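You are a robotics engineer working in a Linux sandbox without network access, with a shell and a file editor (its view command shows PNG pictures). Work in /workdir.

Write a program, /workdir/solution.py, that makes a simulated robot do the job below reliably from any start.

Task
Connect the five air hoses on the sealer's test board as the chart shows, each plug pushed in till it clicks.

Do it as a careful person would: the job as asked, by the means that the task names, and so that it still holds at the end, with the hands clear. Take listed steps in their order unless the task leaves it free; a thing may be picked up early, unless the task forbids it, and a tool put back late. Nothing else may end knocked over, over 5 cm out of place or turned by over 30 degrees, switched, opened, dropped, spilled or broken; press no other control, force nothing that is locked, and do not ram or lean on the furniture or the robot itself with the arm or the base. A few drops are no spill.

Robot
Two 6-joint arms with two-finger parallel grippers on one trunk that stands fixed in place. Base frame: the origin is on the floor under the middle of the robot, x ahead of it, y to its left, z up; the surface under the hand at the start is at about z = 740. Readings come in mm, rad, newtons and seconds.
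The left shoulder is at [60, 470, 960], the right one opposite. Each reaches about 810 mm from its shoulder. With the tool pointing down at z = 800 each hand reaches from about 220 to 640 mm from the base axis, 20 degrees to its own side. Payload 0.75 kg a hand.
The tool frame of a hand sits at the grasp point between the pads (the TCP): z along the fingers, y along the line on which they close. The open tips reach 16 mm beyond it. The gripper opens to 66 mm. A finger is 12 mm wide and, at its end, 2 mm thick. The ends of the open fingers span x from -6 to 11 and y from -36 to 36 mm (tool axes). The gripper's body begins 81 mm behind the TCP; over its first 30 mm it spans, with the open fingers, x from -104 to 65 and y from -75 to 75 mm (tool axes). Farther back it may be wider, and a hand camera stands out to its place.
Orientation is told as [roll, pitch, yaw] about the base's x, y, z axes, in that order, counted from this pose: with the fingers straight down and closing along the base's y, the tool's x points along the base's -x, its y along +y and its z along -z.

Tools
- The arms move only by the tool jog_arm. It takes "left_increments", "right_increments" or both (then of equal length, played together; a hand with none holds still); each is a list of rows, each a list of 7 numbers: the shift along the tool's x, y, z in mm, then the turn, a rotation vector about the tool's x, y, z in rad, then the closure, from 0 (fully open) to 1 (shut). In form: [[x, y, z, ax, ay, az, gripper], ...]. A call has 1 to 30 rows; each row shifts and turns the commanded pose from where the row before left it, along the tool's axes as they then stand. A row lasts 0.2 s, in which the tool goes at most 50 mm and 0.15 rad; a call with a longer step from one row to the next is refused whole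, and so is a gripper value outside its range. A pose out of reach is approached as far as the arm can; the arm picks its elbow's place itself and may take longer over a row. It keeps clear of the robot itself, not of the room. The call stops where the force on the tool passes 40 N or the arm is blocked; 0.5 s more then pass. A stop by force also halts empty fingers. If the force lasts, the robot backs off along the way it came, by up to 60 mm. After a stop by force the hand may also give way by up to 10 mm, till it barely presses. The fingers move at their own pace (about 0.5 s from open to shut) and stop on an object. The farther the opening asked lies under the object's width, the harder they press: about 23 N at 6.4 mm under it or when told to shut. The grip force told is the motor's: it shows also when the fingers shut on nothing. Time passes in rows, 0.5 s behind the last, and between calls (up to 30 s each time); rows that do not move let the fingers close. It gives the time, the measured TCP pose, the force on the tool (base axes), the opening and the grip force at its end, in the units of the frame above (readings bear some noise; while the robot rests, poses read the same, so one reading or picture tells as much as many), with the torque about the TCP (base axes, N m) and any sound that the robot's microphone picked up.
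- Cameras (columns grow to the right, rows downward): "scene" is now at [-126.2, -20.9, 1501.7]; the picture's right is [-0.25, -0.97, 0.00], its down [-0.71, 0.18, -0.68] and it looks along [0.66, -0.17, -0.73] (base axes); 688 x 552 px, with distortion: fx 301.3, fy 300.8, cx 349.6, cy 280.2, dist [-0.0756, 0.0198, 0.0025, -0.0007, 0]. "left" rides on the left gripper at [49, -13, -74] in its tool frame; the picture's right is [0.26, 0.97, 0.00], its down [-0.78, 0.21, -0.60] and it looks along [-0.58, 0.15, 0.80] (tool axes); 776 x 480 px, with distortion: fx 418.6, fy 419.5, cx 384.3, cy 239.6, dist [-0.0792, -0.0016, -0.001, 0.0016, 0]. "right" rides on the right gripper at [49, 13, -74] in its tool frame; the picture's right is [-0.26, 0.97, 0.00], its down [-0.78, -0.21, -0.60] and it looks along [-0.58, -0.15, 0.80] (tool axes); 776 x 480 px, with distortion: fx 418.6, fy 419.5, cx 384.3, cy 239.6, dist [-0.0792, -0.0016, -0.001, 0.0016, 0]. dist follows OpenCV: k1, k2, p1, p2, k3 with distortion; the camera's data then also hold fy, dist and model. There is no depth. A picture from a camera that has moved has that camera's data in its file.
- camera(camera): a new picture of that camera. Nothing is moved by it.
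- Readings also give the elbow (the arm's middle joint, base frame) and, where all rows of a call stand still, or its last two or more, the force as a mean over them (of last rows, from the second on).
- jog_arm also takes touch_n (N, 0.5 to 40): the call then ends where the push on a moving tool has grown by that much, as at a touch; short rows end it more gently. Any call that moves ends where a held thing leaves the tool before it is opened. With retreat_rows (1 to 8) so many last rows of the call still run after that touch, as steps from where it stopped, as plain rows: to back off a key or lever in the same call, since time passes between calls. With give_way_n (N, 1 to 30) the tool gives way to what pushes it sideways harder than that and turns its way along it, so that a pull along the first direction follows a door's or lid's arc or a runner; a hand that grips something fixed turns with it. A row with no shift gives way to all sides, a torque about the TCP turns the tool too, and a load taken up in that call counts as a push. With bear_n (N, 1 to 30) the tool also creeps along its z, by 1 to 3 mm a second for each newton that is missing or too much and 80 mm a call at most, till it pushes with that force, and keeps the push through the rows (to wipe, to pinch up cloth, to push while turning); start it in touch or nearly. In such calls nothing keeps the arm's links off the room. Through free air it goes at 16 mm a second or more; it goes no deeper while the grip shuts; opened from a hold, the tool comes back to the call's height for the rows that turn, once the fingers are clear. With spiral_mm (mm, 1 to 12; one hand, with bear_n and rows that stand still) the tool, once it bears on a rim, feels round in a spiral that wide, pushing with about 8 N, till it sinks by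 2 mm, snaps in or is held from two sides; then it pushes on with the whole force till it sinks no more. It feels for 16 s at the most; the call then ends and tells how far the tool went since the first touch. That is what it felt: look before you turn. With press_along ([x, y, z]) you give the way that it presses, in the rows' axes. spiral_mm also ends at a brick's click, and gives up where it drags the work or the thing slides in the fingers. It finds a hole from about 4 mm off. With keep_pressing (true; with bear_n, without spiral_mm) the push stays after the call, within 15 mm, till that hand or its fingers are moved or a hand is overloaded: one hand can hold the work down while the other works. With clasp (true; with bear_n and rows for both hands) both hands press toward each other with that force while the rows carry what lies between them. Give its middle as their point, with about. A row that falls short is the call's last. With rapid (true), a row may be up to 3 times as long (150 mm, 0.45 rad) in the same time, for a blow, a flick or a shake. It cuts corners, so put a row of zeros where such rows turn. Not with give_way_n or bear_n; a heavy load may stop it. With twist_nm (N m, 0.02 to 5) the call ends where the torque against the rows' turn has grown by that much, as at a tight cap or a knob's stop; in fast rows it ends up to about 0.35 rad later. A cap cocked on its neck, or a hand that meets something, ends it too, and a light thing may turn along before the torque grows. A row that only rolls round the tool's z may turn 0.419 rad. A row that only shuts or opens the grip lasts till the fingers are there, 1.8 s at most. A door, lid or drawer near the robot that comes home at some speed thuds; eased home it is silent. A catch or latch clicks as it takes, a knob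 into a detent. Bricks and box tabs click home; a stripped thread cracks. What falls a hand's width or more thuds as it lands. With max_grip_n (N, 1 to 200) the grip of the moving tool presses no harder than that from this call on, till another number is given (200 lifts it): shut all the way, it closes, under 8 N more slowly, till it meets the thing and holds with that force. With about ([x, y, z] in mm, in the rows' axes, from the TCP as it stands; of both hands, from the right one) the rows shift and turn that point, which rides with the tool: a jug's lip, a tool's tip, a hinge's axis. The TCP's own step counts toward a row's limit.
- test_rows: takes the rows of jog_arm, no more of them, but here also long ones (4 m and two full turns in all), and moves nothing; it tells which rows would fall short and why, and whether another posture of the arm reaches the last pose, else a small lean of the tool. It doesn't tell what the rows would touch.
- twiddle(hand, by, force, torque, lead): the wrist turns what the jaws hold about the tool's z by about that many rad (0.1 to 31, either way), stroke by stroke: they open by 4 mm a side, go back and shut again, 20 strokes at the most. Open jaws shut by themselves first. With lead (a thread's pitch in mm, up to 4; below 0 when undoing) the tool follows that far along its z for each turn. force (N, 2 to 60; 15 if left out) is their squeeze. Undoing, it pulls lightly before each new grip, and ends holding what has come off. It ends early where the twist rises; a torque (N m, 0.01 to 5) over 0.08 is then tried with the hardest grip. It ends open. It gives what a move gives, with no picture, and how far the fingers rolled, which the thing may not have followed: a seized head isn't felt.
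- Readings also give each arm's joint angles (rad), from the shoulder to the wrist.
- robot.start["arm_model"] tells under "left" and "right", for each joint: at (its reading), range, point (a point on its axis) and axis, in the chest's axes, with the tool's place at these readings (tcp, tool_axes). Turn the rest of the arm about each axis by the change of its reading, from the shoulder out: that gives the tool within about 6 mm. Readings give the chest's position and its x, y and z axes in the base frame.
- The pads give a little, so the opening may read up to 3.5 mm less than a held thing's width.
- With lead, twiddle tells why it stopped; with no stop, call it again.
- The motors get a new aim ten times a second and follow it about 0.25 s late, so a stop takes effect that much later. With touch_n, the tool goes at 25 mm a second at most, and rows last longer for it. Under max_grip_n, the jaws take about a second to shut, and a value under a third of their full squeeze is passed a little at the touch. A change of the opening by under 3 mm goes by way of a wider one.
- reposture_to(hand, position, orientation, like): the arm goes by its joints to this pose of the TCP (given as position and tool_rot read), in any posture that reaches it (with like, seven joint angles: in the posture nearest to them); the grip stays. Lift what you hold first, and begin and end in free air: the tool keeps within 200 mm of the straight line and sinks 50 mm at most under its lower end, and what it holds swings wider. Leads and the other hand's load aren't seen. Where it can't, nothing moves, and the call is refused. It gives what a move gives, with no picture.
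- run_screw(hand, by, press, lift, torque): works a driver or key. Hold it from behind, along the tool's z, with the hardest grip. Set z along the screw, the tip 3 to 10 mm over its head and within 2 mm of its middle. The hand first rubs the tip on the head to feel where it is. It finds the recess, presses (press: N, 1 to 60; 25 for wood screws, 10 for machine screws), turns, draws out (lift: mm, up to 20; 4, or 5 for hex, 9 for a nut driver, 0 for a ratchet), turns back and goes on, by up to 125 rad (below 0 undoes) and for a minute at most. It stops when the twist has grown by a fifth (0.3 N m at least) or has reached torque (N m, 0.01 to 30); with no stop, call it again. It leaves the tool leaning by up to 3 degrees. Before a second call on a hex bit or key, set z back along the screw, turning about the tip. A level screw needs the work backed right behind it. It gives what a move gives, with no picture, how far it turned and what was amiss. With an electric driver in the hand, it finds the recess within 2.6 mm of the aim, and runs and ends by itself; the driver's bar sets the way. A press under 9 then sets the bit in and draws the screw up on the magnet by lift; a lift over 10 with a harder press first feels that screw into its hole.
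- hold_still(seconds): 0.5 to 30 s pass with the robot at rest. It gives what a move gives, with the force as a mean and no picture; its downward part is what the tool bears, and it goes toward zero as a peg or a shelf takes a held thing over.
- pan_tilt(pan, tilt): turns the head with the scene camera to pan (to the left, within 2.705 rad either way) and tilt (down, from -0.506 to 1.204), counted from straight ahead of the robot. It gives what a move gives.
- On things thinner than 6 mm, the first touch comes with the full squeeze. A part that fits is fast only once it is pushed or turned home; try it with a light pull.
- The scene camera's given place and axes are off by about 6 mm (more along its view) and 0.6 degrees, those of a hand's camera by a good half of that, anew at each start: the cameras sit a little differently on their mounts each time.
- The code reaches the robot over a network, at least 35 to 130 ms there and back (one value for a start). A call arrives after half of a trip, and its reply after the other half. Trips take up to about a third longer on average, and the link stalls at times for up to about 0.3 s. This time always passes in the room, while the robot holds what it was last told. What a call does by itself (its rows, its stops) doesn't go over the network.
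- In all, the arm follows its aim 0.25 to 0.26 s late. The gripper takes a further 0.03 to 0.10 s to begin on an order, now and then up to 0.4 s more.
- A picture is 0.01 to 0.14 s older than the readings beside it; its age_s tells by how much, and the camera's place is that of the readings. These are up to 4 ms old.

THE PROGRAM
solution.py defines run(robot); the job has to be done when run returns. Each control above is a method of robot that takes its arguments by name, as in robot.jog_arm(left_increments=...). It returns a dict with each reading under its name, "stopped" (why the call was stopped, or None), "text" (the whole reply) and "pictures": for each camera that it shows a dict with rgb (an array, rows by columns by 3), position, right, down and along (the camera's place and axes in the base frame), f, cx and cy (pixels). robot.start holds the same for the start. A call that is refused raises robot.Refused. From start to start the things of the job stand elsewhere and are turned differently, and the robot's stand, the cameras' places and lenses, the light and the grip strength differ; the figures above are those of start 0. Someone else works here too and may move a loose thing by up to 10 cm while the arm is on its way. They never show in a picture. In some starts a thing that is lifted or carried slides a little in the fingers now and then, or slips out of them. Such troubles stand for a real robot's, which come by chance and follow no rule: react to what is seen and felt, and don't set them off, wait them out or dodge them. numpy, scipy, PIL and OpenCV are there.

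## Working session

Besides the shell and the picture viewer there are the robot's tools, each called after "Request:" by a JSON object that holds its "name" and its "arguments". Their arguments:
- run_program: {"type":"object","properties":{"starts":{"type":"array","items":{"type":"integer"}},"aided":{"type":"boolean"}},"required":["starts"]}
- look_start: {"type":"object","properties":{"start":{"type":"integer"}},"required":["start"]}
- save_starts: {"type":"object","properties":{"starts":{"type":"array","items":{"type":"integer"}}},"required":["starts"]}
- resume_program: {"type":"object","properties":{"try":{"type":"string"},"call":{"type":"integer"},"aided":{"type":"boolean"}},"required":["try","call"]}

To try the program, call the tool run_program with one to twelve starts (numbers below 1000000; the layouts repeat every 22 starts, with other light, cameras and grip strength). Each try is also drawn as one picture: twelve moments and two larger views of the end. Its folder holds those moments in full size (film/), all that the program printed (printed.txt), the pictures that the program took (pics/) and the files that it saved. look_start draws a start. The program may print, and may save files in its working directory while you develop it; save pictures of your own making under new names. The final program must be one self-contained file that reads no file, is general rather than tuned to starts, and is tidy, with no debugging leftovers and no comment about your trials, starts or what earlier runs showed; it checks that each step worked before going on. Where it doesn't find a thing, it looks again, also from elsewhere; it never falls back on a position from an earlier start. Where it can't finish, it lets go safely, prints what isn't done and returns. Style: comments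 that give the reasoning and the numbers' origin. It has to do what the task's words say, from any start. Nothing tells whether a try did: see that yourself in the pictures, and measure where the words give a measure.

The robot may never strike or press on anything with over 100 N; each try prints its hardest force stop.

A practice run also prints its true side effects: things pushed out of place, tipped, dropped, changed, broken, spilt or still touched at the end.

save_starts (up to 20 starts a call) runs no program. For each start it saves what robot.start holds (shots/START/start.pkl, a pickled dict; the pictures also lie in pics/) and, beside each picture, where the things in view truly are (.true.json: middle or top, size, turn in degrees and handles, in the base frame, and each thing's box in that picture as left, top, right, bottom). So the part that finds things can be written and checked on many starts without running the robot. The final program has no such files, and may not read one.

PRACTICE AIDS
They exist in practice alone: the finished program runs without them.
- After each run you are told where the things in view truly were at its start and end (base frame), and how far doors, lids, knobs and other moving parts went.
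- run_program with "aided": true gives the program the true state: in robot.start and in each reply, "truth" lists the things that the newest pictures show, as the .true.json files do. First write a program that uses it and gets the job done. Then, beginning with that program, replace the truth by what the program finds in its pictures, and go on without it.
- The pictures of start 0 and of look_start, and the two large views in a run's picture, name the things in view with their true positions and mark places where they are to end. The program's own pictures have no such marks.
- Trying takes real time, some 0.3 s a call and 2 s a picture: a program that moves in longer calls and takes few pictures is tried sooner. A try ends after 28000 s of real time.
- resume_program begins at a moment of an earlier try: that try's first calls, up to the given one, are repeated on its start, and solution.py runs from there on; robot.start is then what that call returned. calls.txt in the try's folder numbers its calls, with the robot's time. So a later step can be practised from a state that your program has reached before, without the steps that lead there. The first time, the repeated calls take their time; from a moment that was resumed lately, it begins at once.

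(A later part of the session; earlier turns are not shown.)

```bash
cd /workdir && cat dev/final.py; cat dev/src/a_geometry.py; cat dev/src/f_bench.py
```

```text
import glob,re,ast,collections
s=''.join(open(f).read() for f in sorted(glob.glob('/workdir/dev/src/*.py')))
s=''.join(l for l in s.splitlines(True) if not re.match(r'\s*(LOG|SHOW|SAY|NOTE|HOOK|MARK)\(',l))
s=re.sub(r'\n+(# -{70,}\n# [A-Z])',r'\n\n\n\1',s).replace('Rotation\n\n\n#','Rotation\n\n#')
assert not re.search(r'\b(LOG|SHOW|SAY|NOTE|HOOK|MARK)\(',s)
t=ast.parse(s); open('/workdir/solution.py','w').write(s)
loads=collections.Counter(); defs=set()
for n in ast.walk(t):
    if isinstance(n,ast.Name): (loads.update([n.id]) if isinstance(n.ctx,ast.Load) else defs.add(n.id))
    if isinstance(n,ast.Attribute): (loads.update([n.attr]) if isinstance(n.ctx,ast.Load) else defs.add(n.attr))
    if isinstance(n,(ast.FunctionDef,ast.ClassDef)): defs.add(n.name)
print('unused:',sorted(d for d in defs if not loads[d]))
import builtins
top={n.id for x in t.body if not isinstance(x,(ast.FunctionDef,ast.ClassDef)) for n in ast.walk(x) if isinstance(n,ast.Name) and isinstance(n.ctx,ast.Store)}|{x.name for x in t.body if isinstance(x,(ast.FunctionDef,ast.ClassDef))}|{'itertools','namedtuple','cv2','np','Rotation'}|set(dir(builtins))
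fs=[x for x in t.body if isinstance(x,ast.FunctionDef)]+[y for x in t.body if isinstance(x,ast.ClassDef) for y in x.body if isinstance(y,ast.FunctionDef)]
for f in fs:
    st={n.id for n in ast.walk(f) if isinstance(n,ast.Name) and isinstance(n.ctx,ast.Store)}|{n.arg for n in ast.walk(f) if isinstance(n,ast.arg)}|{n.name for n in ast.walk(f) if isinstance(n,(ast.ExceptHandler,ast.FunctionDef)) and n.name and n is not f}
    ld={n.id for n in ast.walk(f) if isinstance(n,ast.Name) and isinstance(n.ctx,ast.Load)}
    if st-ld-{'_','self'}: print('unused in',f.name,st-ld-{'_','self'})
    if ld-st-top: print('UNDEFINED in',f.name,ld-st-top)
L=s.split('\n'); print(len(L),'lines; longest',max(map(len,L)),'; over 105:',sum(len(l)>105 for l in L))
"""Connects the five air hoses on the sealer's test board as its chart shows.

1. The head camera finds the board.  The arms' readings are off by degrees, so each arm
   then calibrates itself by looking at the board with its hand's camera.
2. For each socket in CHART (the printed chart, copied line by line) a hand's camera finds
   a loose plug of that colour.  It is looked at twice more on the way down, and grasped.
3. The first plug of a hose is lifted high, to draw the hose out from among the others.
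   A plug that lies awkwardly is set down and tipped in the fingers, or left for the other arm.
4. The plug's tip and the socket's mouth are measured in one picture.  The plug is pushed in
   with a limited force till it clicks, and tried with a light pull.

A step that does not work raises Mishap; the hand is then emptied and the plug sought anew.
"""

import itertools
from collections import namedtuple

import cv2
import numpy as np
from scipy.spatial.transform import Rotation

# ---------------------------------------------------------------------------
# Geometry.  Lengths are in mm, angles in rad; a pose is a 4 x 4 matrix.
# ---------------------------------------------------------------------------

EX, EY, EZ = np.eye(3)
DEG = np.pi / 180


def unit(v):
    v = np.asarray(v, float)
    return v / np.maximum(np.linalg.norm(v, axis=-1, keepdims=True), 1e-9)


def norm(v):
    return np.linalg.norm(v, axis=-1)


def rot(vector):
    return cv2.Rodrigues(np.asarray(vector, float))[0]


def rotvec(matrix):
    twice_sine = (matrix - matrix.T)[[2, 0, 1], [1, 2, 0]]
    return unit(twice_sine) * np.arctan2(norm(twice_sine), np.trace(matrix) - 1)


def wrap(angle):
    return (angle + np.pi) % (2 * np.pi) - np.pi


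def pose(axes=None, place=(0, 0, 0)):
    out = np.eye(4)
    if axes is not None:
        out[:3, :3] = axes
    out[:3, 3] = place
    return out


def inverse(frame):
    return pose(frame[:3, :3].T, -frame[:3, :3].T @ frame[:3, 3])


def apply(frame, points):
    return np.asarray(points, float) @ frame[:3, :3].T + frame[:3, 3]


def shifted(frame, by):
    return pose(frame[:3, :3], frame[:3, 3] + by)


def nudge(step):
    """The pose made of a rotation vector and a shift (six numbers)."""
    return pose(rot(step[:3]), step[3:])


def step_between(a, b):
    """The six numbers with which a @ nudge(step) gives b."""
    between = inverse(a) @ b
    return np.r_[rotvec(between[:3, :3]), between[:3, 3]]


def blend(a, b, share):
    return a @ nudge(share * step_between(a, b))


def axes_from(z, x_near):
    """Right-handed axes with this z, and x as near to x_near as may be."""
    z = unit(z)
    y = unit(np.cross(z, x_near))
    return np.column_stack([np.cross(y, z), y, z])


def spread(turn, shift):
    """Covariance of a nudge from its standard deviations."""
    return np.diag(np.r_[np.broadcast_to(turn, 3), np.broadcast_to(shift, 3)] ** 2.0)



# ---------------------------------------------------------------------------
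# Keeping clear: the hand is a cloud of points, and what it may hit are boxes.
# ---------------------------------------------------------------------------

FAR = 5000
TABLE_Z = 740.0
TABLE_FRONT, TABLE_SIDE = -300, 620   # the table's edges, in the board frame
# The chart leans back from just behind the plate; it may stand anywhere along it.
CHART_STEPS = [((x, -FAR, 0), (FAR, FAR, z)) for x, z in ((112, 50), (132, 110), (160, 280))]
BOARD_FITTINGS = [((32, 6, 44), (74, 48, 57)),          # the gauge
                  ((-20, -92, 8), (4, 54, 37)),         # the solenoids
                  ((20, 260, 8), (36, 300, 32)), ((20, -300, 8), (36, -260, 32))]   # piston rods
# The robot's platform and its arms' feet, in the base frame, as test_rows shows them.
ROBOT_BODY = np.array([((-FAR, -FAR, -FAR), (175, FAR, 833)),
                       ((-FAR, 370, 0), (150, 570, 990)), ((-FAR, -570, 0), (150, -370, 990))])

# Cuts through a finger (z, its two sides in x, its inside and back in y) and the
# boxes of rail, camera, motor and the block beside it, in the tool frame.
FINGER_CUTS = np.array([[-75, -20, 22, 6, 26], [-48, -23, 28, 5, 26], [-34, -18, 22, 4, 22],
                        [-15, -11, 15, 3, 18], [16, -1.9, 8.1, 0, 2]])
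HAND_BOXES = [((-35, -75, -103), (33, 75, -75)), ((33, -24, -92), (65, 24, -70)),
              ((-45, -30, -230), (35, 30, -103)), ((-108, -25, -145), (-55, 25, -95))]
FOREARM_RADIUS = 35


def box_surface(low, high, spacing=14):
    lines = [np.linspace(a, b, int((b - a) / spacing) + 2) for a, b in zip(low, high)]
    points = np.array(list(itertools.product(*lines)))
    return points[np.any((points == low) | (points == high), 1)]


def finger_surface():
    levels = np.r_[16, 12, np.arange(7, -76, -8)]
    back, front, inner, outer = (np.interp(levels, FINGER_CUTS[:, 0], c) for c in FINGER_CUTS.T[1:])
    return np.concatenate([np.c_[x, y, levels]
                           for x in (back, (back + front) / 2, front) for y in (inner, outer)])


HAND_BODY = np.concatenate([box_surface(*box) for box in HAND_BOXES])
FINGER_SURFACE = finger_surface()


def fingers_at(opening):
    return np.concatenate([on_finger(FINGER_SURFACE, sign, opening) for sign in (1, -1)])


def gaps(points, boxes):
    """For each point, how far it is at least from the nearest box; below 0 inside."""
    points, boxes = points.T.astype(np.float32)[:, None], boxes.T.astype(np.float32)[..., None]
    return np.maximum(boxes[:, 0] - points, points - boxes[:, 1]).max(0).min(0)


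class Bench:
    """The table with the board, and the plugs that are seated in it."""

    def __init__(self, board):
        self.board, self.to_board = board, inverse(board)
        self.seated = set()
        boxes = [((-FAR, -FAR, -FAR), (FAR, FAR, 0)), PLATE, *CHART_STEPS, *BOARD_FITTINGS]
        boxes += [block[:2] for block in BLOCKS.values()]
        boxes += [(np.add(mouth, (-9, -9, -8)), np.add(mouth, (9, 9, 0))) for mouth in SOCKETS.values()]
        self.solid = np.array(boxes, float)
        self.with_hoses = self.solid

    def add_plug(self, socket):
        self.seated.add(socket)
        plug = np.add(SOCKETS[socket], [[(-7, -7, 0), (7, 7, SLEEVE_HALF - PLUG_TAIL)]])
        self.solid = np.concatenate([self.solid, plug])
        # A hose rises some 30 mm from its plug before it bends over.
        self.with_hoses = np.concatenate([self.with_hoses, plug + [(0, 0, 0), (0, 0, 30)]])

    def mouth(self, socket):
        return apply(self.board, SOCKETS[socket])

    def seated_along(self, eye, place):
        """Whether the line of sight to a place meets a seated plug."""
        return any(norm(np.cross(self.mouth(socket) + SLEEVE_HALF * EZ - eye, unit(place - eye))) < 14
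                   for socket in self.seated)

    def gaps(self, points, hoses=False):
        return gaps(apply(self.to_board, points), self.with_hoses if hoses else self.solid)

    def room(self, arm, joints, opening, hold=None, hoses=False):
        """How much room the arm has to spare in this posture.

        The fingertips may go right up to things; the rest keeps up to 7 mm off,
        as an error of a degree or two in the hand's lean moves it that much."""
        tool, (told, pivots, _) = arm.tool_at(joints), chain(arm.side, joints)
        points = np.concatenate([fingers_at(opening), HAND_BODY])
        margin = np.minimum(7, 0.1 * (16 - points[:, 2]) - 2)
        if hold is not None:
            points = np.concatenate([points, apply(hold, np.outer([0, 12, PLUG_TIP], EZ))])
            margin = np.r_[margin, SLEEVE_RADIUS, SLEEVE_RADIUS, 0]
        stand = arm.errors[8:11]
        forearm = np.linspace(pivots[2], tool[:3, 3] - HAND * tool[:3, 2], 8)
        # The robot shuns its own body by its readings, and truly meets it by the calibration.
        nearest = np.min([self.gaps(apply(tool, points), hoses),
                          gaps(apply(tool, points) - stand, ROBOT_BODY),
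                          gaps(apply(told, points), ROBOT_BODY)], 0)
        return min((nearest - margin).min(), self.gaps(forearm).min() - FOREARM_RADIUS)

    def route(self, arm, goal, vias=(), tether=None):
        """A clear path of joint angles to the goal, or None.

        It goes by way of one of the places in `vias`, the earlier ones preferred, or else directly.
        Costs count as mm of detour; passing within 10 mm of a thing or 25 mm of a hose adds to them."""
        opening = max(arm.opening, arm.jaws)
        first, last = arm.tool[:3, 3], arm.tool_at(goal)[:3, 3]
        needed = min(2, *(self.room(arm, q, opening, arm.hold) - 3 for q in (arm.joints, goal)))
        ways = [(first, via, last) for via in vias] + [(first, last)]
        best, lowest = None, np.inf
        for ahead, (rank, way), rise, unbend in itertools.product(
                (0, 350), enumerate(ways), (0, 35, 70, 120, 180), (0, 1)):
            if ahead + 400 * rank + rise >= lowest:
                continue
            corners = np.array([first, *way, last])
            corners[1:-1, 0] = np.maximum(corners[1:-1, 0], ahead)   # a detour round the arm's foot
            corners[1:-1, 2] = max(first[2], last[2]) + rise
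            if arm.hold is not None and abs(first[2] - last[2]) > 125:   # a hose is lifted or laid out
                corners[1, 2], corners[2:-1, 2] = first[2] + rise, last[2] + rise
            path = path_along(arm, corners, goal, unbend)
            cost = ahead + 400 * rank + rise + 20 * np.abs(np.diff([arm.joints, *path], axis=0)).sum()
            if tether:
                cost += hose_strain(tether, np.array([arm.tool_at(joints) for joints in path]))
            for joints in path:
                if cost >= lowest or (room := self.room(arm, joints, opening, arm.hold)) < needed:
                    break
                cost += (40 * max(0, 10 - room)
                         + 2 * max(0, 25 - self.room(arm, joints, opening, arm.hold, hoses=True)))
            else:
                if cost < lowest:
                    best, lowest = path, cost
        return best


# A hose whose other plug is seated: where it is fixed, and how far from there the hand may go.
Tether = namedtuple("Tether", "anchor reach")


def hose_strain(tether, tools):
    """The cost of taking a hose's end through these tool poses.

    Going too far pulls the plug from the fingers.  If the anchor passes under the hand from
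    one side to the other, the hose winds round the fingers and gets between plug and socket."""
    to_anchor, sideways = tether.anchor - tools[:, :3, 3], tools[:, :3, 1]
    bearing = np.unwrap(np.arctan2(np.sum(to_anchor * sideways, 1),
                                   np.sum(to_anchor * np.cross(sideways, EZ), 1)))
    return 5 * np.maximum(norm(to_anchor) - tether.reach, 0).sum() + 2000 * (abs(bearing[-1]) > np.pi)


def path_along(arm, corners, goal, unbend):
    """Joint angles that take the TCP up, across and down through these corners.

    The wrist's joints turn evenly on the way across, so no singular posture makes
    them spin, and the three big joints keep the TCP on its line.  With `unbend`
    the wrist straightens meanwhile, and the hand swings less widely."""
    legs = norm(np.diff(corners, axis=0)) + 1e-3
    across = np.r_[0, 0, np.cumsum(legs[1:-1]) / legs[1:-1].sum(), 1]
    turn = goal - arm.joints
    sweep = np.abs(turn[3:]).max() + unbend * abs(goal[4] + arm.joints[4])
    joints, path = arm.joints.copy(), []
    for k, leg in enumerate(legs):
        count = int(np.ceil(max(leg / 35, sweep * (across[k + 1] - across[k]) / 0.13) - 0.05))
        for part in np.linspace(0, 1, count + 1)[1:]:
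            share = across[k] + part * (across[k + 1] - across[k])
            joints[3:] = (arm.joints + share * turn)[3:]
            joints[4] *= 1 - unbend * np.sin(np.pi * share)
            for _ in range(3):
                place = arm.tool_at(joints)[:3, 3]
                rows = jacobian(arm.side, joints + arm.errors[:6], place)[3:, :3]
                miss = corners[k] + part * (corners[k + 1] - corners[k]) - place
                change = np.linalg.solve(rows.T @ rows + 900 * np.eye(3), rows.T @ miss)
                joints[:3] = np.clip(joints[:3] + np.clip(change, -0.1, 0.1),
                                     JOINT_LOW[:3], JOINT_HIGH[:3])
            path.append(joints.copy())
    return path + list(np.linspace(joints, goal, 2 + int(np.abs(goal - joints).max() / 0.06))[1:])
```

```bash
cd /workdir && cp dev/src_bak6/*.py dev/src/ && python dev/final.py && md5sum solution.py tmp/final_v2.py && grep -nE "LOG|SHOW|SAY\(|truth|open\(|pickle|imwrite" solution.py | head
```

```text
unused: ['_', '__init__']
2001 lines; longest 107 ; over 105: 6
13477caa3441d7f31eda2a6d6e8ed136  solution.py
13477caa3441d7f31eda2a6d6e8ed136  tmp/final_v2.py
```

Request:
{"name": "run_program", "arguments": {"starts": [588676,403173,262726,561707,230322,103933,200294,891139,890458,641573,182896]}}

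```text
start 588676: the program ran to its end; ended at 643 s after 420 calls; force stops 0; side effects: none; picture: runs/024_start588676/film.png
truly, at the start (base frame, mm): black air hose middle [381.0, -165.0, 744.0]; black hose plug middle [376.0, -17.0, 747.0], turned 117.0 degrees; black hose plug middle [386.0, -313.0, 747.0], turned 102.0 degrees; blue air hose middle [338.0, 79.0, 743.0]; blue hose plug middle [357.0, 256.0, 747.0], turned 94.0 degrees; blue hose plug middle [319.0, -98.0, 747.0], turned 117.0 degrees; red air hose middle [295.0, -382.0, 743.0]; red hose plug middle [283.0, -204.0, 747.0], turned 112.0 degrees; red hose plug middle [307.0, -560.0, 747.0], turned 114.0 degrees; yellow air hose middle [288.0, 145.0, 743.0]; yellow hose plug middle [316.0, 321.0, 747.0], turned 105.0 degrees; yellow hose plug middle [260.0, -31.0, 747.0], turned 92.0 degrees; green air hose middle [354.0, -409.0, 743.0]; green hose plug middle [339.0, -232.0, 747.0], turned 109.0 degrees; green hose plug middle [368.0, -587.0, 747.0], turned 112.0 degrees; air line chart middle [760.0, -200.0, 873.0], turned -91.0 degrees
truly, at the end (base frame, mm): black air hose middle [558.0, -132.0, 873.0]; black hose plug middle [495.0, -130.0, 797.0], turned 1.0 degrees; black hose plug middle [595.0, -160.0, 803.0], turned -120.0 degrees; blue air hose middle [563.0, -7.0, 880.0]; blue hose plug middle [570.0, 50.0, 803.0], turned -17.0 degrees; blue hose plug middle [495.0, -50.0, 797.0], turned 167.0 degrees; red air hose middle [520.0, -13.0, 836.0]; red hose plug middle [495.0, -90.0, 797.0], turned 0.0 degrees; red hose plug middle [570.0, 100.0, 803.0], turned -165.0 degrees; yellow air hose middle [559.0, -259.0, 870.0]; yellow hose plug middle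 [570.0, -360.0, 803.0], turned 17.0 degrees; yellow hose plug middle [495.0, -170.0, 797.0], turned 180.0 degrees; green air hose middle [568.0, -250.0, 875.0]; green hose plug middle [495.0, -210.0, 797.0], turned 3.0 degrees; green hose plug middle [570.0, -310.0, 803.0], turned 179.0 degrees
All five hoses are connected.

start 403173: the program ran to its end; ended at 725 s after 458 calls; force stops 0; side effects: none; picture: runs/024_start403173/film.png
truly, at the start (base frame, mm): black air hose middle [340.0, -129.0, 744.0]; black hose plug middle [333.0, 19.0, 747.0], turned 118.0 degrees; black hose plug middle [347.0, -277.0, 747.0], turned 103.0 degrees; blue air hose middle [308.0, 158.0, 743.0]; blue hose plug middle [323.0, 336.0, 747.0], turned 95.0 degrees; blue hose plug middle [292.0, -19.0, 747.0], turned 118.0 degrees; red air hose middle [306.0, -397.0, 743.0]; red hose plug middle [303.0, -219.0, 747.0], turned 109.0 degrees; red hose plug middle [310.0, -575.0, 747.0], turned 111.0 degrees; yellow air hose middle [253.0, 160.0, 743.0]; yellow hose plug middle [275.0, 337.0, 747.0], turned 107.0 degrees; yellow hose plug middle [230.0, -16.0, 747.0], turned 94.0 degrees; green air hose middle [235.0, -295.0, 743.0]; green hose plug middle [257.0, -119.0, 747.0], turned 97.0 degrees; air line chart middle [740.0, -137.0, 873.0], turned -94.0 degrees
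truly, at the end (base frame, mm): black air hose middle [507.0, -80.0, 873.0]; black hose plug middle [445.0, -80.0, 797.0], turned -2.0 degrees; black hose plug middle [545.0, -110.0, 803.0], turned -102.0 degrees; blue air hose middle [509.0, 45.0, 884.0]; blue hose plug middle [520.0, 100.0, 803.0], turned -7.0 degrees; blue hose plug middle [445.0, 0.0, 797.0], turned 178.0 degrees; red air hose middle [473.0, 36.0, 844.0]; red hose plug middle [520.0, 150.0, 803.0], turned 34.0 degrees; red hose plug middle [445.0, -40.0, 797.0], turned 176.0 degrees; yellow air hose middle [504.0, -209.0, 873.0]; yellow hose plug middle [520.0, -310.0, 803.0], turned 32.0 degrees; yellow hose plug middle [445.0, -120.0, 797.0], turned 161.0 degrees; green air hose middle [514.0, -205.0, 880.0]; green hose plug middle [445.0, -160.0, 797.0], turned 17.0 degrees; green hose plug middle [520.0, -260.0, 803.0], turned 130.0 degrees
All five hoses are connected.

start 262726: the program ran to its end; ended at 691 s after 441 calls; force stops 0; side effects: none; picture: runs/024_start262726/film.png
truly, at the start (base frame, mm): black air hose middle [381.0, -53.0, 744.0]; black hose plug middle [389.0, 95.0, 747.0], turned 112.0 degrees; black hose plug middle [372.0, -201.0, 747.0], turned 97.0 degrees; blue air hose middle [328.0, 119.0, 743.0]; blue hose plug middle [338.0, 297.0, 747.0], turned 96.0 degrees; blue hose plug middle [318.0, -58.0, 747.0], turned 120.0 degrees; red air hose middle [289.0, -312.0, 743.0]; red hose plug middle [298.0, -134.0, 747.0], turned 105.0 degrees; red hose plug middle [281.0, -490.0, 747.0], turned 107.0 degrees; yellow air hose middle [386.0, 165.0, 743.0]; yellow hose plug middle [412.0, 341.0, 747.0], turned 105.0 degrees; yellow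 hose plug middle [359.0, -11.0, 747.0], turned 93.0 degrees; green air hose middle [347.0, -285.0, 743.0]; green hose plug middle [350.0, -107.0, 747.0], turned 103.0 degrees; green hose plug middle [344.0, -463.0, 747.0], turned 106.0 degrees
truly, at the end (base frame, mm): black air hose middle [555.0, -64.0, 861.0]; black hose plug middle [595.0, -110.0, 803.0], turned 143.0 degrees; black hose plug middle [495.0, -80.0, 797.0], turned -178.0 degrees; blue air hose middle [563.0, 44.0, 881.0]; blue hose plug middle [570.0, 100.0, 803.0], turned -14.0 degrees; blue hose plug middle [495.0, 0.0, 797.0], turned 179.0 degrees; red air hose middle [520.0, 35.0, 840.0]; red hose plug middle [569.0, 150.0, 803.0], turned 68.0 degrees; red hose plug middle [495.0, -40.0, 797.0], turned 176.0 degrees; yellow air hose middle [556.0, -208.0, 872.0]; yellow hose plug middle [570.0, -310.0, 803.0], turned 0.0 degrees; yellow hose plug middle [495.0, -120.0, 797.0], turned -162.0 degrees; green air hose middle [566.0, -204.0, 878.0]; green hose plug middle [495.0, -160.0, 797.0], turned -3.0 degrees; green hose plug middle [570.0, -260.0, 803.0], turned -169.0 degrees
All five hoses are connected.

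start 561707: the program ran to its end; ended at 644 s after 418 calls; force stops 0; side effects: none; picture: runs/024_start561707/film.png
truly, at the start (base frame, mm): black air hose middle [340.0, 88.0, 744.0]; black hose plug middle [356.0, 235.0, 747.0], turned 109.0 degrees; black hose plug middle [324.0, -59.0, 747.0], turned 94.0 degrees; blue air hose middle [284.0, 217.0, 743.0]; blue hose plug middle [293.0, 395.0, 747.0], turned 97.0 degrees; blue hose plug middle [276.0, 39.0, 747.0], turned 120.0 degrees; red air hose middle [304.0, -298.0, 743.0]; red hose plug middle [233.0, -135.0, 747.0], turned 164.0 degrees; red hose plug middle [365.0, -465.0, 747.0], turned 142.0 degrees; yellow air hose middle [230.0, 213.0, 743.0]; yellow hose plug middle [228.0, 391.0, 747.0], turned 114.0 degrees; yellow hose plug middle [231.0, 35.0, 747.0], turned 102.0 degrees; green air hose middle [257.0, -215.0, 743.0]; green hose plug middle [249.0, -37.0, 747.0], turned 109.0 degrees; green hose plug middle [265.0, -393.0, 747.0], turned 109.0 degrees
truly, at the end (base frame, mm): black air hose middle [504.0, 15.0, 876.0]; black hose plug middle [545.0, -10.0, 803.0], turned 66.0 degrees; black hose plug middle [445.0, 20.0, 797.0], turned -179.0 degrees; blue air hose middle [514.0, 142.0, 880.0]; blue hose plug middle [520.0, 200.0, 803.0], turned 30.0 degrees; blue hose plug middle [445.0, 100.0, 797.0], turned 178.0 degrees; red air hose middle [474.0, 136.0, 832.0]; red hose plug middle [520.0, 250.0, 803.0], turned -24.0 degrees; red hose plug middle [445.0, 60.0, 797.0], turned 12.0 degrees; yellow air hose middle [507.0, -108.0, 870.0]; yellow hose plug middle [520.0, -210.0, 803.0], turned 32.0 degrees; yellow hose plug middle [445.0, -20.0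, 797.0], turned 172.0 degrees; green air hose middle [517.0, -104.0, 876.0]; green hose plug middle [445.0, -60.0, 797.0], turned 10.0 degrees; green hose plug middle [520.0, -160.0, 803.0], turned 176.0 degrees
All five hoses are connected.

start 230322: the program ran to its end; ended at 659 s after 427 calls; force stops 0; side effects: none; picture: runs/024_start230322/film.png
truly, at the start (base frame, mm): black air hose middle [391.0, -67.0, 744.0]; black hose plug middle [408.0, 80.0, 747.0], turned 108.0 degrees; black hose plug middle [373.0, -213.0, 747.0], turned 93.0 degrees; blue air hose middle [379.0, 178.0, 743.0]; blue hose plug middle [379.0, 356.0, 747.0], turned 100.0 degrees; blue hose plug middle [379.0, 0.0, 747.0], turned 123.0 degrees; red air hose middle [268.0, -297.0, 743.0]; red hose plug middle [257.0, -120.0, 747.0], turned 111.0 degrees; red hose plug middle [278.0, -475.0, 747.0], turned 113.0 degrees; yellow air hose middle [315.0, 117.0, 743.0]; yellow hose plug middle [294.0, 294.0, 747.0], turned 121.0 degrees; yellow hose plug middle [336.0, -59.0, 747.0], turned 108.0 degrees; green air hose middle [324.0, -204.0, 743.0]; green hose plug middle [301.0, -28.0, 747.0], turned 112.0 degrees; green hose plug middle [348.0, -381.0, 747.0], turned 114.0 degrees
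truly, at the end (base frame, mm): black air hose middle [559.0, -79.0, 872.0]; black hose plug middle [495.0, -80.0, 797.0], turned 2.0 degrees; black hose plug middle [595.0, -110.0, 803.0], turned -111.0 degrees; blue air hose middle [561.0, 42.0, 882.0]; blue hose plug middle [570.0, 100.0, 803.0], turned -32.0 degrees; blue hose plug middle [495.0, 0.0, 797.0], turned 177.0 degrees; red air hose middle [522.0, 38.0, 836.0]; red hose plug middle [570.0, 150.0, 803.0], turned 61.0 degrees; red hose plug middle [495.0, -40.0, 797.0], turned 177.0 degrees; yellow air hose middle [557.0, -208.0, 872.0]; yellow hose plug middle [570.0, -310.0, 803.0], turned 20.0 degrees; yellow hose plug middle [495.0, -120.0, 797.0], turned 180.0 degrees; green air hose middle [566.0, -203.0, 878.0]; green hose plug middle [495.0, -160.0, 797.0], turned 2.0 degrees; green hose plug middle [570.0, -260.0, 803.0], turned -172.0 degrees
All five hoses are connected.

start 103933: the program ran to its end; ended at 741 s after 453 calls; force stops 0; side effects: none; picture: runs/024_start103933/film.png
truly, at the start (base frame, mm): black air hose middle [380.0, -47.0, 745.0]; black hose plug middle [352.0, 98.0, 752.0], turned 18.0 degrees; black hose plug middle [398.0, -194.0, 747.0], turned 140.0 degrees; blue air hose middle [402.0, 200.0, 743.0]; blue hose plug middle [442.0, 372.0, 747.0], turned -11.0 degrees; blue hose plug middle [314.0, 53.0, 748.0], turned 125.0 degrees; red air hose middle [372.0, -225.0, 743.0]; red hose plug middle [346.0, -49.0, 747.0], turned 116.0 degrees; red hose plug middle [399.0, -401.0, 747.0], turned 118.0 degrees; yellow air hose middle [287.0, 87.0, 743.0]; yellow hose plug middle [304.0, 264.0, 747.0], turned 109.0 degrees; yellow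 hose plug middle [270.0, -90.0, 747.0], turned 96.0 degrees; green air hose middle [347.0, -303.0, 743.0]; green hose plug middle [311.0, -129.0, 747.0], turned 116.0 degrees; green hose plug middle [383.0, -477.0, 747.0], turned 118.0 degrees
truly, at the end (base frame, mm): black air hose middle [555.0, -66.0, 862.0]; black hose plug middle [595.0, -110.0, 803.0], turned 148.0 degrees; black hose plug middle [495.0, -80.0, 797.0], turned 176.0 degrees; blue air hose middle [568.0, 13.0, 842.0]; blue hose plug middle [495.0, 0.0, 797.0], turned -166.0 degrees; blue hose plug middle [570.0, 100.0, 803.0], turned 161.0 degrees; red air hose middle [520.0, 34.0, 839.0]; red hose plug middle [495.0, -40.0, 797.0], turned -2.0 degrees; red hose plug middle [569.0, 150.0, 803.0], turned -149.0 degrees; yellow air hose middle [557.0, -206.0, 871.0]; yellow hose plug middle [570.0, -310.0, 803.0], turned 31.0 degrees; yellow hose plug middle [495.0, -120.0, 797.0], turned 179.0 degrees; green air hose middle [565.0, -206.0, 878.0]; green hose plug middle [495.0, -160.0, 797.0], turned -1.0 degrees; green hose plug middle [570.0, -260.0, 803.0], turned -179.0 degrees
blue hose to valve A: another hose has come along
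All five hoses are connected.

start 200294: the program ran to its end; ended at 665 s after 423 calls; force stops 0; side effects: none; picture: runs/024_start200294/film.png
truly, at the start (base frame, mm): black air hose middle [337.0, 51.0, 744.0]; black hose plug middle [335.0, 199.0, 747.0], turned 116.0 degrees; black hose plug middle [339.0, -97.0, 747.0], turned 101.0 degrees; blue air hose middle [302.0, 266.0, 743.0]; blue hose plug middle [300.0, 444.0, 747.0], turned 100.0 degrees; blue hose plug middle [304.0, 88.0, 747.0], turned 124.0 degrees; red air hose middle [225.0, -235.0, 743.0]; red hose plug middle [232.0, -413.0, 747.0], turned 112.0 degrees; yellow air hose middle [240.0, 268.0, 743.0]; yellow hose plug middle [233.0, 445.0, 747.0], turned 116.0 degrees; yellow hose plug middle [246.0, 90.0, 747.0], turned 104.0 degrees; green air hose middle [307.0, -222.0, 743.0]; green hose plug middle [266.0, -49.0, 747.0], turned 117.0 degrees; green hose plug middle [348.0, -396.0, 747.0], turned 120.0 degrees
truly, at the end (base frame, mm): black air hose middle [503.0, 24.0, 873.0]; black hose plug middle [545.0, -10.0, 803.0], turned 121.0 degrees; black hose plug middle [445.0, 20.0, 797.0], turned -180.0 degrees; blue air hose middle [517.0, 145.0, 876.0]; blue hose plug middle [520.0, 200.0, 803.0], turned 11.0 degrees; blue hose plug middle [445.0, 100.0, 797.0], turned 178.0 degrees; red air hose middle [507.0, 147.0, 870.0]; red hose plug middle [445.0, 60.0, 797.0], turned 0.0 degrees; red hose plug middle [520.0, 250.0, 803.0], turned 147.0 degrees; yellow air hose middle [505.0, -108.0, 872.0]; yellow hose plug middle [519.0, -210.0, 803.0], turned 39.0 degrees; yellow hose plug middle [445.0, -20.0, 797.0], turned 161.0 degrees; green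 air hose middle [516.0, -101.0, 878.0]; green hose plug middle [445.0, -60.0, 797.0], turned 0.0 degrees; green hose plug middle [520.0, -160.0, 803.0], turned 164.0 degrees
All five hoses are connected.

start 891139: the program ran to its end; ended at 703 s after 442 calls; force stops 0; side effects: none; picture: runs/024_start891139/film.png
truly, at the start (base frame, mm): black air hose middle [340.0, 21.0, 744.0]; black hose plug middle [334.0, 169.0, 747.0], turned 118.0 degrees; black hose plug middle [346.0, -127.0, 747.0], turned 102.0 degrees; blue air hose middle [310.0, 284.0, 743.0]; blue hose plug middle [330.0, 461.0, 747.0], turned 93.0 degrees; blue hose plug middle [290.0, 107.0, 747.0], turned 116.0 degrees; red air hose middle [259.0, -231.0, 743.0]; red hose plug middle [235.0, -54.0, 747.0], turned 116.0 degrees; red hose plug middle [282.0, -407.0, 747.0], turned 117.0 degrees; yellow air hose middle [241.0, 228.0, 743.0]; yellow hose plug middle [244.0, 406.0, 747.0], turned 113.0 degrees; yellow hose plug middle [237.0, 50.0, 747.0], turned 100.0 degrees; green air hose middle [284.0, -142.0, 743.0]; green hose plug middle [315.0, 33.0, 747.0], turned 81.0 degrees; green hose plug middle [251.0, -317.0, 747.0], turned -168.0 degrees; air line chart middle [740.0, 67.0, 873.0], turned -95.0 degrees
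truly, at the end (base frame, mm): black air hose middle [505.0, 86.0, 858.0]; black hose plug middle [545.0, 40.0, 803.0], turned 169.0 degrees; black hose plug middle [445.0, 70.0, 797.0], turned -174.0 degrees; blue air hose middle [518.0, 189.0, 875.0]; blue hose plug middle [520.0, 250.0, 803.0], turned 15.0 degrees; blue hose plug middle [445.0, 150.0, 797.0], turned -179.0 degrees; red air hose middle [509.0, 197.0, 871.0]; red hose plug middle [445.0, 110.0, 797.0], turned 15.0 degrees; red hose plug middle [521.0, 300.0, 803.0], turned 139.0 degrees; yellow air hose middle [506.0, -57.0, 872.0]; yellow hose plug middle [520.0, -160.0, 803.0], turned 38.0 degrees; yellow hose plug middle [445.0, 30.0, 797.0], turned 161.0 degrees; green air hose middle [515.0, -54.0, 879.0]; green hose plug middle [445.0, -10.0, 797.0], turned 2.0 degrees; green hose plug middle [520.0, -110.0, 803.0], turned 165.0 degrees
All five hoses are connected.

start 890458: the program ran to its end; ended at 631 s after 413 calls; force stops 0; side effects: none; picture: runs/024_start890458/film.png
truly, at the start (base frame, mm): black air hose middle [483.0, -72.0, 749.0]; black hose plug middle [562.0, 51.0, 755.0], turned 142.0 degrees; black hose plug middle [431.0, -210.0, 747.0], turned -17.0 degrees; blue air hose middle [414.0, 70.0, 743.0]; blue hose plug middle [429.0, 247.0, 747.0], turned 102.0 degrees; blue hose plug middle [401.0, -107.0, 747.0], turned 119.0 degrees; red air hose middle [315.0, -352.0, 743.0]; red hose plug middle [314.0, -174.0, 747.0], turned 108.0 degrees; red hose plug middle [317.0, -530.0, 747.0], turned 110.0 degrees; yellow air hose middle [352.0, 146.0, 743.0]; yellow hose plug middle [358.0, 324.0, 747.0], turned 112.0 degrees; yellow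 hose plug middle [347.0, -32.0, 747.0], turned 100.0 degrees; green air hose middle [405.0, -355.0, 743.0]; green hose plug middle [367.0, -181.0, 747.0], turned 117.0 degrees; green hose plug middle [444.0, -529.0, 747.0], turned 119.0 degrees
truly, at the end (base frame, mm): black air hose middle [604.0, -125.0, 872.0]; black hose plug middle [645.0, -160.0, 803.0], turned 75.0 degrees; black hose plug middle [545.0, -130.0, 797.0], turned -129.0 degrees; blue air hose middle [612.0, -6.0, 883.0]; blue hose plug middle [620.0, 50.0, 803.0], turned -23.0 degrees; blue hose plug middle [545.0, -50.0, 797.0], turned 175.0 degrees; red air hose middle [571.0, -11.0, 831.0]; red hose plug middle [545.0, -90.0, 797.0], turned 1.0 degrees; red hose plug middle [620.0, 100.0, 803.0], turned -165.0 degrees; yellow air hose middle [607.0, -261.0, 871.0]; yellow hose plug middle [620.0, -360.0, 803.0], turned -18.0 degrees; yellow hose plug middle [545.0, -170.0, 797.0], turned -166.0 degrees; green air hose middle [616.0, -253.0, 877.0]; green hose plug middle [545.0, -210.0, 797.0], turned -1.0 degrees; green hose plug middle [620.0, -310.0, 803.0], turned -166.0 degrees
All five hoses are connected.

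start 641573: the program ran to its end; ended at 678 s after 422 calls; force stops 0; side effects: none; picture: runs/024_start641573/film.png
truly, at the start (base frame, mm): black air hose middle [320.0, -9.0, 744.0]; black hose plug middle [327.0, 139.0, 747.0], turned -3.0 degrees; black hose plug middle [301.0, -155.0, 747.0], turned 171.0 degrees; blue air hose middle [327.0, 200.0, 743.0]; blue hose plug middle [357.0, 375.0, 747.0], turned 89.0 degrees; blue hose plug middle [298.0, 24.0, 747.0], turned 115.0 degrees; red air hose middle [229.0, -237.0, 743.0]; red hose plug middle [235.0, -59.0, 747.0], turned 94.0 degrees; red hose plug middle [221.0, -415.0, 747.0], turned 108.0 degrees; yellow air hose middle [257.0, 262.0, 743.0]; yellow hose plug middle [286.0, 438.0, 747.0], turned 104.0 degrees; yellow hose plug middle [228.0, 86.0, 747.0], turned 92.0 degrees; green air hose middle [325.0, -221.0, 750.0]; green hose plug middle [257.0, -57.0, 748.0], turned -145.0 degrees; green hose plug middle [367.0, -393.0, 747.0], turned 7.0 degrees
truly, at the end (base frame, mm): black air hose middle [506.0, -30.0, 874.0]; black hose plug middle [445.0, -30.0, 797.0], turned 36.0 degrees; black hose plug middle [545.0, -60.0, 803.0], turned -131.0 degrees; blue air hose middle [517.0, 93.0, 877.0]; blue hose plug middle [520.0, 150.0, 803.0], turned -3.0 degrees; blue hose plug middle [445.0, 50.0, 797.0], turned 175.0 degrees; red air hose middle [507.0, 96.0, 872.0]; red hose plug middle [445.0, 10.0, 797.0], turned 18.0 degrees; red hose plug middle [521.0, 200.0, 803.0], turned 132.0 degrees; yellow air hose middle [478.0, -149.0, 846.0]; yellow hose plug middle [445.0, -70.0, 797.0], turned -13.0 degrees; yellow hose plug middle [520.0, -260.0,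 803.0], turned 173.0 degrees; green air hose middle [518.0, -141.0, 873.0]; green hose plug middle [520.0, -210.0, 803.0], turned 73.0 degrees; green hose plug middle [445.0, -110.0, 797.0], turned -180.0 degrees
All five hoses are connected.

start 182896: the program ran to its end; ended at 646 s after 428 calls; force stops 0; side effects: none; picture: runs/024_start182896/film.png
truly, at the start (base frame, mm): black air hose middle [344.0, -85.0, 744.0]; black hose plug middle [348.0, 63.0, 747.0], turned 113.0 degrees; black hose plug middle [339.0, -233.0, 747.0], turned 98.0 degrees; blue air hose middle [299.0, 263.0, 745.0]; blue hose plug middle [292.0, 441.0, 747.0], turned 3.0 degrees; blue hose plug middle [295.0, 85.0, 747.0], turned 178.0 degrees; red air hose middle [233.0, -279.0, 743.0]; red hose plug middle [219.0, -102.0, 747.0], turned 113.0 degrees; red hose plug middle [249.0, -456.0, 747.0], turned 115.0 degrees; yellow air hose middle [290.0, 244.0, 743.0]; yellow hose plug middle [339.0, 415.0, 747.0], turned 117.0 degrees; yellow hose plug middle [239.0, 74.0, 747.0], turned 99.0 degrees; green air hose middle [305.0, -227.0, 743.0]; green hose plug middle [284.0, -50.0, 747.0], turned 111.0 degrees; green hose plug middle [326.0, -403.0, 747.0], turned 114.0 degrees
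truly, at the end (base frame, mm): black air hose middle [506.0, -30.0, 874.0]; black hose plug middle [445.0, -30.0, 797.0], turned -5.0 degrees; black hose plug middle [545.0, -60.0, 803.0], turned -105.0 degrees; blue air hose middle [515.0, 98.0, 879.0]; blue hose plug middle [520.0, 150.0, 803.0], turned 44.0 degrees; blue hose plug middle [445.0, 50.0, 797.0], turned 147.0 degrees; red air hose middle [505.0, 95.0, 872.0]; red hose plug middle [445.0, 10.0, 797.0], turned 36.0 degrees; red hose plug middle [520.0, 200.0, 803.0], turned 112.0 degrees; yellow air hose middle [507.0, -156.0, 871.0]; yellow hose plug middle [520.0, -260.0, 803.0], turned 33.0 degrees; yellow hose plug middle [445.0, -70.0, 797.0], turned 168.0 degrees; green air hose middle [516.0, -154.0, 877.0]; green hose plug middle [445.0, -110.0, 797.0], turned 0.0 degrees; green hose plug middle [520.0, -210.0, 803.0], turned 178.0 degrees
All five hoses are connected.
```

View /workdir/runs/024_start103933/film.png

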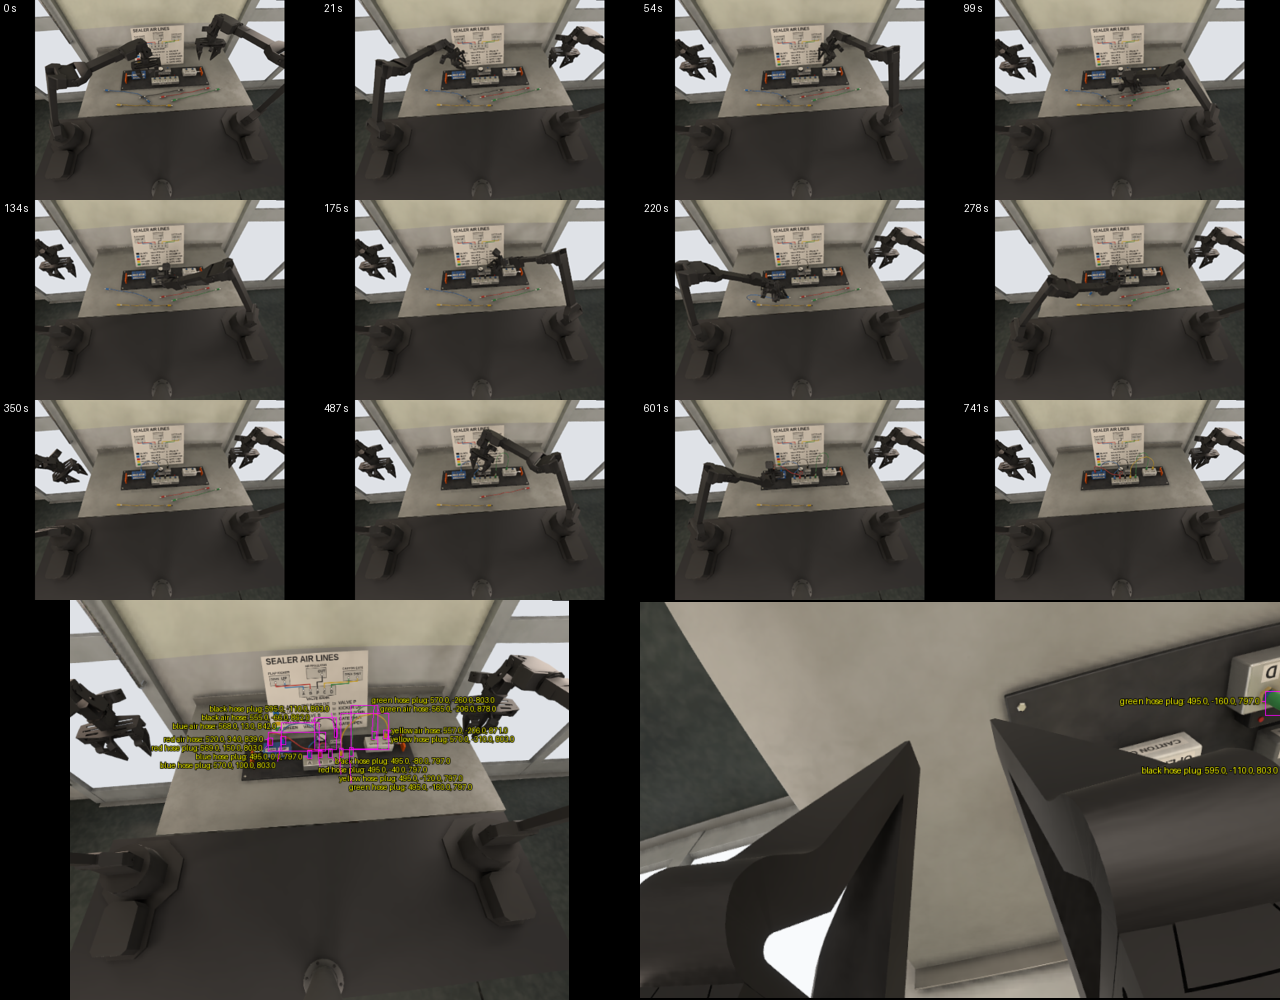

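```bash
cd /workdir && ls runs/024_start103933 runs/024_start103933/film; cat runs/024_start103933/printed.txt; grep -il "thud" runs/024_*/calls.txt; head -3 runs/024_start103933/calls.txt
```

```text
runs/024_start103933:
calls.txt
film
film.png
pics
printed.txt
solution.py

runs/024_start103933/film:
00_0s.png
01_21s.png
02_54s.png
03_99s.png
04_134s.png
05_175s.png
06_220s.png
07_278s.png
08_350s.png
09_487s.png
10_601s.png
11_741s.png
blue hose to valve A: another hose has come along
All five hoses are connected.
1 0.1 s camera
2 0.2 s camera
3 3.9 s jog_arm
```

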